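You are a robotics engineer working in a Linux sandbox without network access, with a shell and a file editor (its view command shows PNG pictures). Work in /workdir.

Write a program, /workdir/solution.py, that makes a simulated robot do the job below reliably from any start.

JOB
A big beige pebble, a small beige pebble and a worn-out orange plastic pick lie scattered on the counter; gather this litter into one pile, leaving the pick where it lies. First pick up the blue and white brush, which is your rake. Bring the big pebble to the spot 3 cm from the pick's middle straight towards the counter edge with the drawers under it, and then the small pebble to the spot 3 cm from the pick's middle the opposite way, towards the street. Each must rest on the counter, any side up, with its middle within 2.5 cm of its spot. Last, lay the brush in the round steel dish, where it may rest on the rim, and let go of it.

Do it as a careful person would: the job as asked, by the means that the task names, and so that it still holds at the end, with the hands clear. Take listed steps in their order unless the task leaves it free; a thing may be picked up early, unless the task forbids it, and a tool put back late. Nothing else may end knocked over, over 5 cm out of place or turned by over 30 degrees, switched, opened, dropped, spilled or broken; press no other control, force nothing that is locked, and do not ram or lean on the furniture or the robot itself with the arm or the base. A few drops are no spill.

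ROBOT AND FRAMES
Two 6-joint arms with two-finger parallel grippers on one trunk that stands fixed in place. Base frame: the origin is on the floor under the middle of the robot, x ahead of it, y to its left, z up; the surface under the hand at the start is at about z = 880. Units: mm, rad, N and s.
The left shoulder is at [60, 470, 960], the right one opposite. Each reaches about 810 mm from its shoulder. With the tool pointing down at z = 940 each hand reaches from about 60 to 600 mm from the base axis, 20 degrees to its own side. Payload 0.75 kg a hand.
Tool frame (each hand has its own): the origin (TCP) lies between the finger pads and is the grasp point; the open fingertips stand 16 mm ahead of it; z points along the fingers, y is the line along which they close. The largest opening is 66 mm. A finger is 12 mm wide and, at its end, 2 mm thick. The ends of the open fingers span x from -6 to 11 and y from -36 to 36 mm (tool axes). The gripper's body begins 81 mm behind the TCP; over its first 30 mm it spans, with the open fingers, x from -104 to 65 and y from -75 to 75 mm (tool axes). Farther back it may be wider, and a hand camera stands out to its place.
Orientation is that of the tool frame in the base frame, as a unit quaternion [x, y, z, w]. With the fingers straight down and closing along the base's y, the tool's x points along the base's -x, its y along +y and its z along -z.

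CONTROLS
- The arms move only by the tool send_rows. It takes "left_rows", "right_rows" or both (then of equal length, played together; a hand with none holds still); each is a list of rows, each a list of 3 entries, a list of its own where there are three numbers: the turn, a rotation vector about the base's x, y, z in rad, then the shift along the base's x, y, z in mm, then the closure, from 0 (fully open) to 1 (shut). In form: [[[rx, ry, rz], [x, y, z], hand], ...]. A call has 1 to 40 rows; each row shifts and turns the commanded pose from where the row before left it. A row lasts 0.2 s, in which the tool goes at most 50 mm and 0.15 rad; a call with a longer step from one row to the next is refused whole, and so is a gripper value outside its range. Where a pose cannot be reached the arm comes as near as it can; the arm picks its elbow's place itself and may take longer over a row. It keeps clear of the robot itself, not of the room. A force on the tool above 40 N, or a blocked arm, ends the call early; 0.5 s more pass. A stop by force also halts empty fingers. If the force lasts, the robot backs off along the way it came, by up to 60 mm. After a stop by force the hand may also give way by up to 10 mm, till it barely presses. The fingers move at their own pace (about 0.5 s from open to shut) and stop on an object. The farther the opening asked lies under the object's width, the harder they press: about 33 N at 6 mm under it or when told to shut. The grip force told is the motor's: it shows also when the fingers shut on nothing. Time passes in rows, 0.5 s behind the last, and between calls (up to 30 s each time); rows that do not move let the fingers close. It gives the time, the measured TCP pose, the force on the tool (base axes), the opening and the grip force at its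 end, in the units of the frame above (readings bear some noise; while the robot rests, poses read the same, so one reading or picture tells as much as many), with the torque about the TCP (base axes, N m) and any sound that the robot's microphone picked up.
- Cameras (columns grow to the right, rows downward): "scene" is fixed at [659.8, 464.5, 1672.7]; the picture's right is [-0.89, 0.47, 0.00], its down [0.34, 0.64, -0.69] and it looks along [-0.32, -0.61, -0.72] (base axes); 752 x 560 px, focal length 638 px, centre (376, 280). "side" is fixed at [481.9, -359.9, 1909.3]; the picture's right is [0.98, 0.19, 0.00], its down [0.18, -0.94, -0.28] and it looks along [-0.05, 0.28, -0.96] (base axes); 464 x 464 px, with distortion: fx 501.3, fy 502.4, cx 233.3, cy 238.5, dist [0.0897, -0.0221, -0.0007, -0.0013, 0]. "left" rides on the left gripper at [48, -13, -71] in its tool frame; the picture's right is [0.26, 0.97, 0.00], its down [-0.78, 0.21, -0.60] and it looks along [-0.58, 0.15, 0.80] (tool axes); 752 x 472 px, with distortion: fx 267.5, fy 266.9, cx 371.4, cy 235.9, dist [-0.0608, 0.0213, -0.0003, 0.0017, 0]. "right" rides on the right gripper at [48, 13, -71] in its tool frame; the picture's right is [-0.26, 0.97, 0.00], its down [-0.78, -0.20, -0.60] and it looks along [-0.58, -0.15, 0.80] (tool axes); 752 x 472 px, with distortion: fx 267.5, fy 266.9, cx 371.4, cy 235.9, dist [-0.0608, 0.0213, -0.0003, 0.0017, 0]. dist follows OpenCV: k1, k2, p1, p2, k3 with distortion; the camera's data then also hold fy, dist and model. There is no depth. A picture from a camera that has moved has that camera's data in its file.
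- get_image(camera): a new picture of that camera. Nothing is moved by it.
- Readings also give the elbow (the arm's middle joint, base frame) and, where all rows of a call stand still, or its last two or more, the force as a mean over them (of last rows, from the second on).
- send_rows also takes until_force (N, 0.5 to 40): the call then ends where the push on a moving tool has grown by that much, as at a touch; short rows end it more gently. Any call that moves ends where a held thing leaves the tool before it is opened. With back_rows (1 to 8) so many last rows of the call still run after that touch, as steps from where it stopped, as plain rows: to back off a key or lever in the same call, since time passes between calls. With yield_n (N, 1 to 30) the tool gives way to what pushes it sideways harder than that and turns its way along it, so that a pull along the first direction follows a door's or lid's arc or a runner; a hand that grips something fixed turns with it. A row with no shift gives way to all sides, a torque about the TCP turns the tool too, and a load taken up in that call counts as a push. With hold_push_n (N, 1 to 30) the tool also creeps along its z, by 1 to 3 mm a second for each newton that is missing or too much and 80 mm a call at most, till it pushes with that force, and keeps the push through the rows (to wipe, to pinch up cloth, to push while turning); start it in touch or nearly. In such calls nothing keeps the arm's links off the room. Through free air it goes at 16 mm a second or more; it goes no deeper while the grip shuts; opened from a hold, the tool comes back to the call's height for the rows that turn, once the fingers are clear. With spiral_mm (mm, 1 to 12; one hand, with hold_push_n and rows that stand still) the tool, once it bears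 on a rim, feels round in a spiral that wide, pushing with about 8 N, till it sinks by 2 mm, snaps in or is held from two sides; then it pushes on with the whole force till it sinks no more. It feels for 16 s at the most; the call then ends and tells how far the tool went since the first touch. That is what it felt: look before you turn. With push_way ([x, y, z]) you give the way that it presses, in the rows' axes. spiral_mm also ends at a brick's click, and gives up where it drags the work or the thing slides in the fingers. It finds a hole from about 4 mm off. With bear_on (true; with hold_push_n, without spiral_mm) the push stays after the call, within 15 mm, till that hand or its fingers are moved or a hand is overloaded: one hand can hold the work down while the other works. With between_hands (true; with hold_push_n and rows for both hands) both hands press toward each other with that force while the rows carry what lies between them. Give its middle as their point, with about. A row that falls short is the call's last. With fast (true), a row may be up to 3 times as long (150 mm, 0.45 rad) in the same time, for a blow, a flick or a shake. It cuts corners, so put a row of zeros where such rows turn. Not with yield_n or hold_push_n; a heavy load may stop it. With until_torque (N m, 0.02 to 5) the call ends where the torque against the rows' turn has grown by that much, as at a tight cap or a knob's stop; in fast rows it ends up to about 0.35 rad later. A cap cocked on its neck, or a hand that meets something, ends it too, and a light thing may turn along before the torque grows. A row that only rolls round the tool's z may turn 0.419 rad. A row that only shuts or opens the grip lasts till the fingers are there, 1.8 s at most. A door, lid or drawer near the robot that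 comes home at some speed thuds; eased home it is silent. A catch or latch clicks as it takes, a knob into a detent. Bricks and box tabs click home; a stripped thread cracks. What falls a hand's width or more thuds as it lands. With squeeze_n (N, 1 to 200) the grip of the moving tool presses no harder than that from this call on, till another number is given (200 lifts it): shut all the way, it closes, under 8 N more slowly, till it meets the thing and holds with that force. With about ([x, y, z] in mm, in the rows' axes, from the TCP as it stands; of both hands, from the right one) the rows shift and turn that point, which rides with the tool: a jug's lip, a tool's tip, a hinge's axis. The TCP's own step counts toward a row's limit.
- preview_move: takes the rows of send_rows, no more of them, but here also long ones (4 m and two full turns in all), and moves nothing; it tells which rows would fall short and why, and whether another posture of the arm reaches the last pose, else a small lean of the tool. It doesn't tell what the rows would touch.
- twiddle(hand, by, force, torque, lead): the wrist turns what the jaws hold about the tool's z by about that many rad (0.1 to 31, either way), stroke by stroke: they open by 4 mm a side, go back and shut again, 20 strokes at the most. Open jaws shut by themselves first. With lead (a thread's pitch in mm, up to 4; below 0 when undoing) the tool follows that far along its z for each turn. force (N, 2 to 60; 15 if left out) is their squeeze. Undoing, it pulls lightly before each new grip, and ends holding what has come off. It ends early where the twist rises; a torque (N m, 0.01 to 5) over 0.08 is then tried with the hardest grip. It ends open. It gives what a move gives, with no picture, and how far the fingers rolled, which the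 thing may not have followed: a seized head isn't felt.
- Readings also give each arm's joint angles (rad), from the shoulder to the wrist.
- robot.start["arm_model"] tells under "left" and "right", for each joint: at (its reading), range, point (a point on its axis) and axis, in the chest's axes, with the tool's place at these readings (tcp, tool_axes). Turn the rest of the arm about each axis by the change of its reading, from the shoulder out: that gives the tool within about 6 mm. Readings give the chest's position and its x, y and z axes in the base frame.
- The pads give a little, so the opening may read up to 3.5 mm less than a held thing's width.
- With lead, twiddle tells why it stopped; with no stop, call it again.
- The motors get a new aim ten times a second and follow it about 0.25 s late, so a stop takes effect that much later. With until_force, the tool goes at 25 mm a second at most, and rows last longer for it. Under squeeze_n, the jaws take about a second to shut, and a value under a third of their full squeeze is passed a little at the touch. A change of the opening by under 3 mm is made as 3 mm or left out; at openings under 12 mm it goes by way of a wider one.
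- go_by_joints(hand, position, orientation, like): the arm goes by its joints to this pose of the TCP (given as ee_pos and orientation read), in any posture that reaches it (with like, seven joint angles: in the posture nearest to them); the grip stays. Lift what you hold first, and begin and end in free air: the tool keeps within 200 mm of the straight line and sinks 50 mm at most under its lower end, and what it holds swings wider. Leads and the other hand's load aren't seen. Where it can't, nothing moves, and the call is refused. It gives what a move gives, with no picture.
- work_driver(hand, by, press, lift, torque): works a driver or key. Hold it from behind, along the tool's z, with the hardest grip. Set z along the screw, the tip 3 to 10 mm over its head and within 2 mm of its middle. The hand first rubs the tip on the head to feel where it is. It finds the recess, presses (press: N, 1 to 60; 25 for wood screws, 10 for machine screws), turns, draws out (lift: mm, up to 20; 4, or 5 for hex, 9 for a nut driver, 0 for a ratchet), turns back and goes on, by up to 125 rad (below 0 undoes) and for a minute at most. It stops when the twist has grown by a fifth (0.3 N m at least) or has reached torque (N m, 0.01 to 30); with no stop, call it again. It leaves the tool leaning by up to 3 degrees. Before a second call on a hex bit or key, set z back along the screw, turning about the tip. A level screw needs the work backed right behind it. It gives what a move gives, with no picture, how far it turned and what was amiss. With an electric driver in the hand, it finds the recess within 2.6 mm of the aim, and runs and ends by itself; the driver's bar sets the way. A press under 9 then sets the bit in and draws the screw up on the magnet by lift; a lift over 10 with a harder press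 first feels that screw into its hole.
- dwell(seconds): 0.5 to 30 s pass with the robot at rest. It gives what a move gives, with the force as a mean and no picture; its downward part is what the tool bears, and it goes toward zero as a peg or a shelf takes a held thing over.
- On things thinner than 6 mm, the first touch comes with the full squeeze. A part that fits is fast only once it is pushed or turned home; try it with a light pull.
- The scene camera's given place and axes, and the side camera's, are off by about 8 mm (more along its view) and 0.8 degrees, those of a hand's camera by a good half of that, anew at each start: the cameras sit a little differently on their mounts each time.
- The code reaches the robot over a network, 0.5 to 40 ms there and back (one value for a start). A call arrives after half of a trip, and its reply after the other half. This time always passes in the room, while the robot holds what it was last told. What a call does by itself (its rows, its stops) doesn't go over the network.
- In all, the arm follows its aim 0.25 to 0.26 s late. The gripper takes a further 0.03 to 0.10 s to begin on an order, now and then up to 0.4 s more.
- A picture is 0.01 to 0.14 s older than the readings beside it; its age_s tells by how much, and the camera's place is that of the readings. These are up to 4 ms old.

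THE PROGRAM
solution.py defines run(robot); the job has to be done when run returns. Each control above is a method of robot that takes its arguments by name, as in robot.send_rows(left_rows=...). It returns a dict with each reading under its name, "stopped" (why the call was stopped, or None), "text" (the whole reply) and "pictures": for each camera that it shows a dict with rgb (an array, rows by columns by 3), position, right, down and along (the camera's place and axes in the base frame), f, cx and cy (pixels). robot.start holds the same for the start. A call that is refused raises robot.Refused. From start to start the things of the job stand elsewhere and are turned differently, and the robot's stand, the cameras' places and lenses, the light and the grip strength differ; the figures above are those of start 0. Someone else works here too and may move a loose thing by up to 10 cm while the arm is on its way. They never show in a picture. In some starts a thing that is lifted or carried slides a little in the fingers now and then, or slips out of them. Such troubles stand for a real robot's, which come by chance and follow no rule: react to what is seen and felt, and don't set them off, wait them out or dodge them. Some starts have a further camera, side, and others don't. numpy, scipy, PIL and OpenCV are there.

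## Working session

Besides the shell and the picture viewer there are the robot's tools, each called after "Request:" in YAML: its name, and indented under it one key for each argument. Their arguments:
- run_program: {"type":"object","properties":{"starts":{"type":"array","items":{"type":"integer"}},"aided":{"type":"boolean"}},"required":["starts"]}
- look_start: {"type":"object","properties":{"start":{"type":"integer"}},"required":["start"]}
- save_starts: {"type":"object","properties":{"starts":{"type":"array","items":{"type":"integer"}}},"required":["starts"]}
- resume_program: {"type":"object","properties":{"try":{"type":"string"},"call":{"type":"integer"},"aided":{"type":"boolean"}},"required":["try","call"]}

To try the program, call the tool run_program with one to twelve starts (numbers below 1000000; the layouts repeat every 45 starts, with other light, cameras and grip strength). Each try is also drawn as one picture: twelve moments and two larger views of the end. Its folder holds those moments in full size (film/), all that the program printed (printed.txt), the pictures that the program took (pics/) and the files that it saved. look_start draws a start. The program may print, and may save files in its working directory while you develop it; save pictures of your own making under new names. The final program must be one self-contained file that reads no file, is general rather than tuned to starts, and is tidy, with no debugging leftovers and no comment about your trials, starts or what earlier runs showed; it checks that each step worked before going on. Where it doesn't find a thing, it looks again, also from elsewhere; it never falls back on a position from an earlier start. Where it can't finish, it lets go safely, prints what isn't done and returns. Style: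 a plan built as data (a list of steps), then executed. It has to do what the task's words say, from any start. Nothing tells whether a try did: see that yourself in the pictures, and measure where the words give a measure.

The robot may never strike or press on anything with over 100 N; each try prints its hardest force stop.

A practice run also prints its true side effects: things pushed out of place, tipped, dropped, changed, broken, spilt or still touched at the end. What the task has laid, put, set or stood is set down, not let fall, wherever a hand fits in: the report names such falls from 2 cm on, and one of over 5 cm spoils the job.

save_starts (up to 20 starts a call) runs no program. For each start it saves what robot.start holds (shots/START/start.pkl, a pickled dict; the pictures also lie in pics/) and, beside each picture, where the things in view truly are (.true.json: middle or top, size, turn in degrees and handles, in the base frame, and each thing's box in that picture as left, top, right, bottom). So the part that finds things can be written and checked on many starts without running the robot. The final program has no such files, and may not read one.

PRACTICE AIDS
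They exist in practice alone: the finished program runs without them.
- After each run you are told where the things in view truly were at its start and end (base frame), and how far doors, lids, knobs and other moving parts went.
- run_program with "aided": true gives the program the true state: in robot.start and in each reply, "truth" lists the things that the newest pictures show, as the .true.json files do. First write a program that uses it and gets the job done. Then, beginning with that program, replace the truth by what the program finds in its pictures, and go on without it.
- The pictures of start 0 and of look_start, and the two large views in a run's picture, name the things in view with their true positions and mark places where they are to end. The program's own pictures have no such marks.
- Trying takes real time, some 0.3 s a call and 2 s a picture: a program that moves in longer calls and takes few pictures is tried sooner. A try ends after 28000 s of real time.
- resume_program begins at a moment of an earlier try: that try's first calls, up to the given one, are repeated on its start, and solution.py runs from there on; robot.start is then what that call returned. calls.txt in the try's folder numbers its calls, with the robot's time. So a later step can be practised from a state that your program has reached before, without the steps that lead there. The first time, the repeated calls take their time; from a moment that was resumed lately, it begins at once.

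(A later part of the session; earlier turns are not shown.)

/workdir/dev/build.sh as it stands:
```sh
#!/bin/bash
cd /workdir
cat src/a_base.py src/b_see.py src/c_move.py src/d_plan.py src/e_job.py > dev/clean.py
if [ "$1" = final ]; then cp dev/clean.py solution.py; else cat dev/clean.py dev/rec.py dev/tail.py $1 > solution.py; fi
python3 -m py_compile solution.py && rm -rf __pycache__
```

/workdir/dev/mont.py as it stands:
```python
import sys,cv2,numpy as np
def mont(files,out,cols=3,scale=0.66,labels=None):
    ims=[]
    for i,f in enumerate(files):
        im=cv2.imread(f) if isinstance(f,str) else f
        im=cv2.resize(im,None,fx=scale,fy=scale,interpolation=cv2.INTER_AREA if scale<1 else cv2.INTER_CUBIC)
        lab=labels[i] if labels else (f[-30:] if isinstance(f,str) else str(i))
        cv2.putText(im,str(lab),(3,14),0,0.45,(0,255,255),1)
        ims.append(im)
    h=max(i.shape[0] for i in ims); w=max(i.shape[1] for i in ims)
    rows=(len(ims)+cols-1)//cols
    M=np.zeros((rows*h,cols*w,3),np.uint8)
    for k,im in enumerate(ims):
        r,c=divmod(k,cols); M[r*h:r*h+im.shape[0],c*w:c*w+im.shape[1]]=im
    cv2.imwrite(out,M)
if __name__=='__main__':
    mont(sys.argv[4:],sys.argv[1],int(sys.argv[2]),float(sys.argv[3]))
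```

View /workdir/view/a.png

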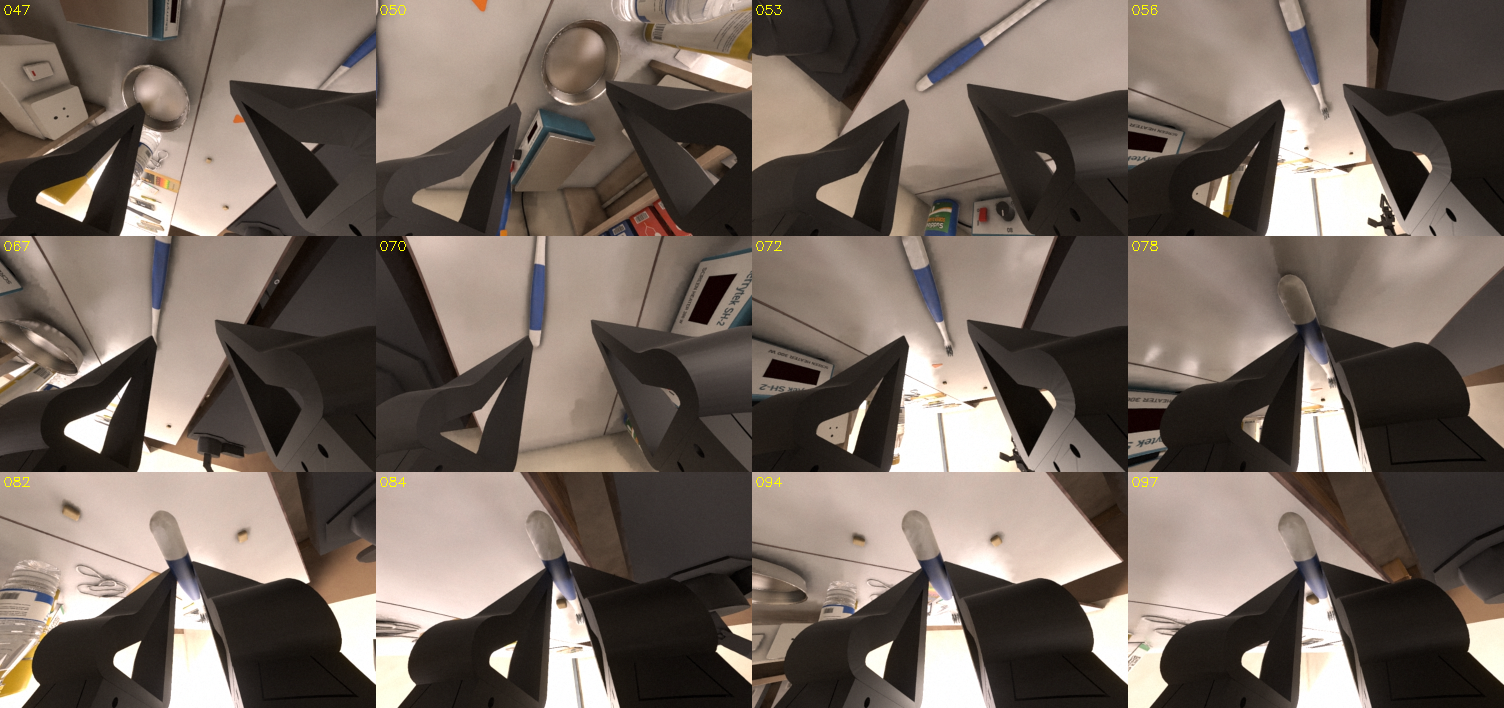

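```bash
cd /workdir; python3 dev/log.py 026_start454 60 360 1 | cut -c1-160; python3 dev/log.py 026_start454 170 208 2 | cut -c1-160
```

```text
 62  85s look z977 w46.1  br 299,-268,888 y-130 t0 foot0 
 63  85s find big 425,136 small 376,122 pick 421,-157 brush 321,-242 dish 662,-208 
 67  95s look z958 w46.1  br 299,-268,888 y-130 t0 foot0 
 80 107s look z976 w13.7 grip 45.7 56.2 br 415,43,936 y4 t33 foot5 
 81 107s find big 425,139 small 375,125 pick 423,-155 brush 321,-242 dish 662,-208 
 82 107s STROKE big [425.2 139.3]->[445.2 104.7] h18 r11 s12 
 85 111s look z951 w13.7 grip 45.7 56.2 br 362,147,923 y18 t21 foot13 
103 122s look z955 w13.7 grip 44.3 56.1 br 391,40,941 y0 t6 foot47    TRUE big 439,105 small 377,124 pick 422,-154
107 123s look z918 w13.7 grip 44.4 56.2 br 392,42,903 y0 t6 foot11 
115 130s laid br 392,42,888 y0 t0 foot0 
119 135s look z972 w46.6  br 392,42,888 y0 t0 foot0 
120 135s find big 445,104 small 375,125 pick 420,-157 brush 355,40 dish 662,-208 
123 138s look z958 w46.6  br 392,42,888 y0 t0 foot0 
136 147s look z1038 w13.9 grip 32.0 38.6 br 401,-16,1005 y-7 t28 foot76 
137 147s find big 436,102 small 374,122 pick 420,-157 brush 355,40 dish 662,-208 
138 147s STROKE big [436.9 102.7]->[469.3  12.8] h34 r0 s5 
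141 152s look z938 w13.7 grip 32.5 40.6 br 357,81,922 y34 t6 foot25 
163 165s look z961 w13.7 grip 35.7 40.2 br 431,102,942 y57 t9 foot42    TRUE big 484,46 small 377,124 pick 422,-154
166 170s look z1042 w13.7 grip 42.4 38.7 br 352,-38,992 y-57 t50 foot38 
169 179s look z1008 w13.7 grip 45.2 37.7 br 411,-121,963 y161 t39 foot18 
170 179s find big 485,43 small 375,122 pick 424,-157 brush 355,40 dish 662,-208 
171 179s STROKE big [485.   43.2]->[374.5  32.4] h81 r0 s5 
174 185s look z946 w13.7 grip 45.3 38.0 br 501,-39,929 y81 t8 foot30 
196 199s look z958 w13.7 grip 45.3 37.7 br 321,-28,946 y103 t6 foot56    TRUE big 404,59 small 377,124 pick 422,-154
200 200s look z917 w13.7 grip 45.4 37.8 br 319,-27,906 y103 t6 foot15 
208 208s laid br 319,-27,888 y103 t0 foot0 
212 212s look z973 w46.6  br 319,-27,888 y103 t0 foot0 
215 218s look z963 w46.6  br 319,-27,888 y103 t0 foot0 
216 218s find big 405,60 small 377,124 pick 424,-157 brush 328,-64 dish 662,-208 
219 222s look z959 w46.6  br 319,-27,888 y103 t0 foot0 
232 231s look z966 w13.7 grip 32.2 37.9 br 449,73,951 y85 t18 foot55 
233 231s find big 404,61 small 378,125 pick 424,-157 brush 328,-64 dish 662,-208 
234 231s STROKE big [404.9  61.1]->[399.3 -17.4] h-3 r11 s4 
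237 236s look z937 w13.7 grip 32.2 37.9 br 330,92,921 y-3 t13 foot22 
257 249s look z972 w13.7 grip 34.7 38.4 br 451,-31,946 y39 t20 foot29    TRUE big 395,-17 small 377,124 pick 422,-154
260 254s look z976 w13.7 grip 39.0 37.2 br 334,-169,945 y148 t29 foot21 
261 254s find big 395,-19 small 376,120 pick 424,-156 brush 328,-64 dish 662,-208 
262 254s STROKE big [395.6 -19.3]->[ 378.6 -107.7] h-11 r0 s5 
265 261s look z936 w13.7 grip 41.8 36.6 br 322,23,917 y-10 t9 foot15 
285 274s look z963 w13.7 grip 41.9 36.8 br 389,-11,939 y28 t14 foot29    TRUE big 378,-107 small 377,124 pick 422,-154
286 274s find big 378,-107 small 376,124 pick 423,-153 brush 328,-64 dish 662,-208 
287 274s STROKE big [ 378.8 -107.6]->[ 388.8 -153.3] h12 r0 s5 
290 276s look z933 w13.7 grip 41.8 37.0 br 296,-98,917 y13 t8 foot19 
308 287s look z979 w13.7 grip 41.8 37.3 br 427,-77,956 y17 t24 foot44    TRUE big 390,-151 small 377,124 pick 422,-154
309 287s find big 389,-152 small 376,124 pick 423,-155 brush 328,-64 dish 662,-208 
312 290s look z973 w13.7 grip 44.2 36.9 br 348,193,958 y58 t21 foot60 
313 290s find big 389,-152 small 376,122 pick 423,-155 brush 328,-64 dish 662,-208 
314 290s STROKE small [376. 122.]->[404.3  26.3] h16 r0 s5 
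317 294s look z938 w13.7 grip 44.2 37.1 br 291,126,923 y17 t7 foot26 
339 307s look z957 w13.7 grip 44.1 37.1 br 335,-40,946 y0 t5 foot56    TRUE big 390,-151 small 408,26 pick 422,-154
343 308s look z917 w13.7 grip 44.1 37.3 br 333,-39,906 y0 t6 foot16 
351 315s laid br 335,-39,888 y0 t0 foot0 
355 319s look z972 w46.6  br 335,-39,888 y0 t0 foot0 
356 319s find big 389,-154 small 408,25 pick 423,-156 brush 297,-39 dish 662,-208 
359 322s look z959 w46.6  br 335,-39,888 y0 t0 foot0 
170 179s find big 485,43 small 375,122 pick 424,-157 brush 355,40 dish 662,-208 
171 179s STROKE big [485.   43.2]->[374.5  32.4] h81 r0 s5 
172 185s rows 17 close 1.00 w 13.7 F [2.5, 2.1, 5.4] None 
174 185s look z946 w13.7 grip 45.3 38.0 br 501,-39,929 y81 t8 foot30 
175 186s rows 5 close 1.00 w 13.7 F [3.2, 1.7, 5.8] None 
176 186s go z917.4 err [ 0.2  0.7 -0.7] br 501,-37,901 y81 t8 foot4 
177 187s rows 3 close 1.00 w 13.7 F [19.2, 10.3, -4.0] None 
178 187s go z913.9 err [-0.1 -0.3 -0.9] br 496,-39,897 y81 t8 foot1 
179 189s rows 3 close 1.00 w 13.7 F [17.6, 9.6, -2.5] None 
180 189s go z912.4 err [-0.5 -0.8 -0.5] br 491,-40,896 y81 t8 foot-1 
181 190s rows 5 close 1.00 w 13.7 F [18.3, 9.5, -2.7] None    TRUE big 463,47 small 377,124 pick 422,-154
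182 190s go z912.4 err [1.  0.1 0.3] br 464,-41,897 y81 t7 foot0 
183 192s rows 6 close 1.00 w 13.7 F [15.9, 10.2, -3.6] None    TRUE big 435,48 small 377,124 pick 422,-154
184 192s go z912.4 err [0.5 0.4 0. ] br 436,-43,897 y81 t7 foot0 
185 194s rows 6 close 1.00 w 13.7 F [16.0, 10.1, -3.7] None    TRUE big 412,54 small 377,124 pick 422,-154
186 194s go z912.4 err [ 0.1 -0.2 -0.4] br 407,-46,897 y81 t8 foot0 
187 195s rows 6 close 1.00 w 13.7 F [13.9, 10.0, -4.4] None    TRUE big 403,59 small 377,124 pick 422,-154
188 195s go z912.4 err [-0.9  0.4  0.5] br 378,-47,897 y81 t7 foot1 
189 196s rows 3 close 1.00 w 13.7 F [-13.8, -8.9, -0.6] None    TRUE big 404,59 small 377,124 pick 422,-154
190 196s go z916.4 err [-0.5  0.1  1.3] br 384,-47,902 y81 t8 foot5 
191 198s rows 3 close 1.00 w 13.7 F [-1.4, -0.2, -11.2] None 
192 198s go z938.4 err [ 0.4  0.1 -1.9] br 387,-47,921 y81 t8 foot24 
194 199s rows 5 close 1.00 w 13.7 F [-13.7, -10.3, -1.5] None 
196 199s look z958 w13.7 grip 45.3 37.7 br 321,-28,946 y103 t6 foot56 
197 200s rows 4 close 1.00 w 13.7 F [3.2, 1.3, 6.1] None 
198 200s go z917.5 err [-1.   0.9 -0.2] br 319,-27,906 y103 t6 foot15 
200 200s look z917 w13.7 grip 45.4 37.8 br 319,-27,906 y103 t6 foot15 
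201 202s rows 4 close 1.00 w 13.7 F [2.5, 1.3, 5.4] None 
202 202s go z906.5 err [-0.3 -0.8 -0.4] br 320,-28,895 y103 t6 foot5 
203 203s rows 3 close 1.00 w 13.7 F [4.6, 1.7, 5.2] None 
204 203s go z901.5 err [0.2 0.2 0.7] br 320,-27,891 y103 t6 foot1 
205 204s rows 3 close 1.00 w 18.7 F [-5.6, -4.6, 1.2] None 
206 206s rows 3 close 0.72 w 32.8 F [3.3, 0.3, 3.8] None 
207 208s rows 7 close 0.50 w 32.8 F [-0.5, -1.3, -10.2] None 
208 208s laid br 319,-27,888 y103 t0 foot0 
```

```bash
cd /workdir; dev/build.sh final; cp solution.py dev/final_v3.py; diff dev/final_v2.py solution.py
```

```text
1154c1154
<         if misfit > 1.0:
---
>         if misfit > 3.0:
```

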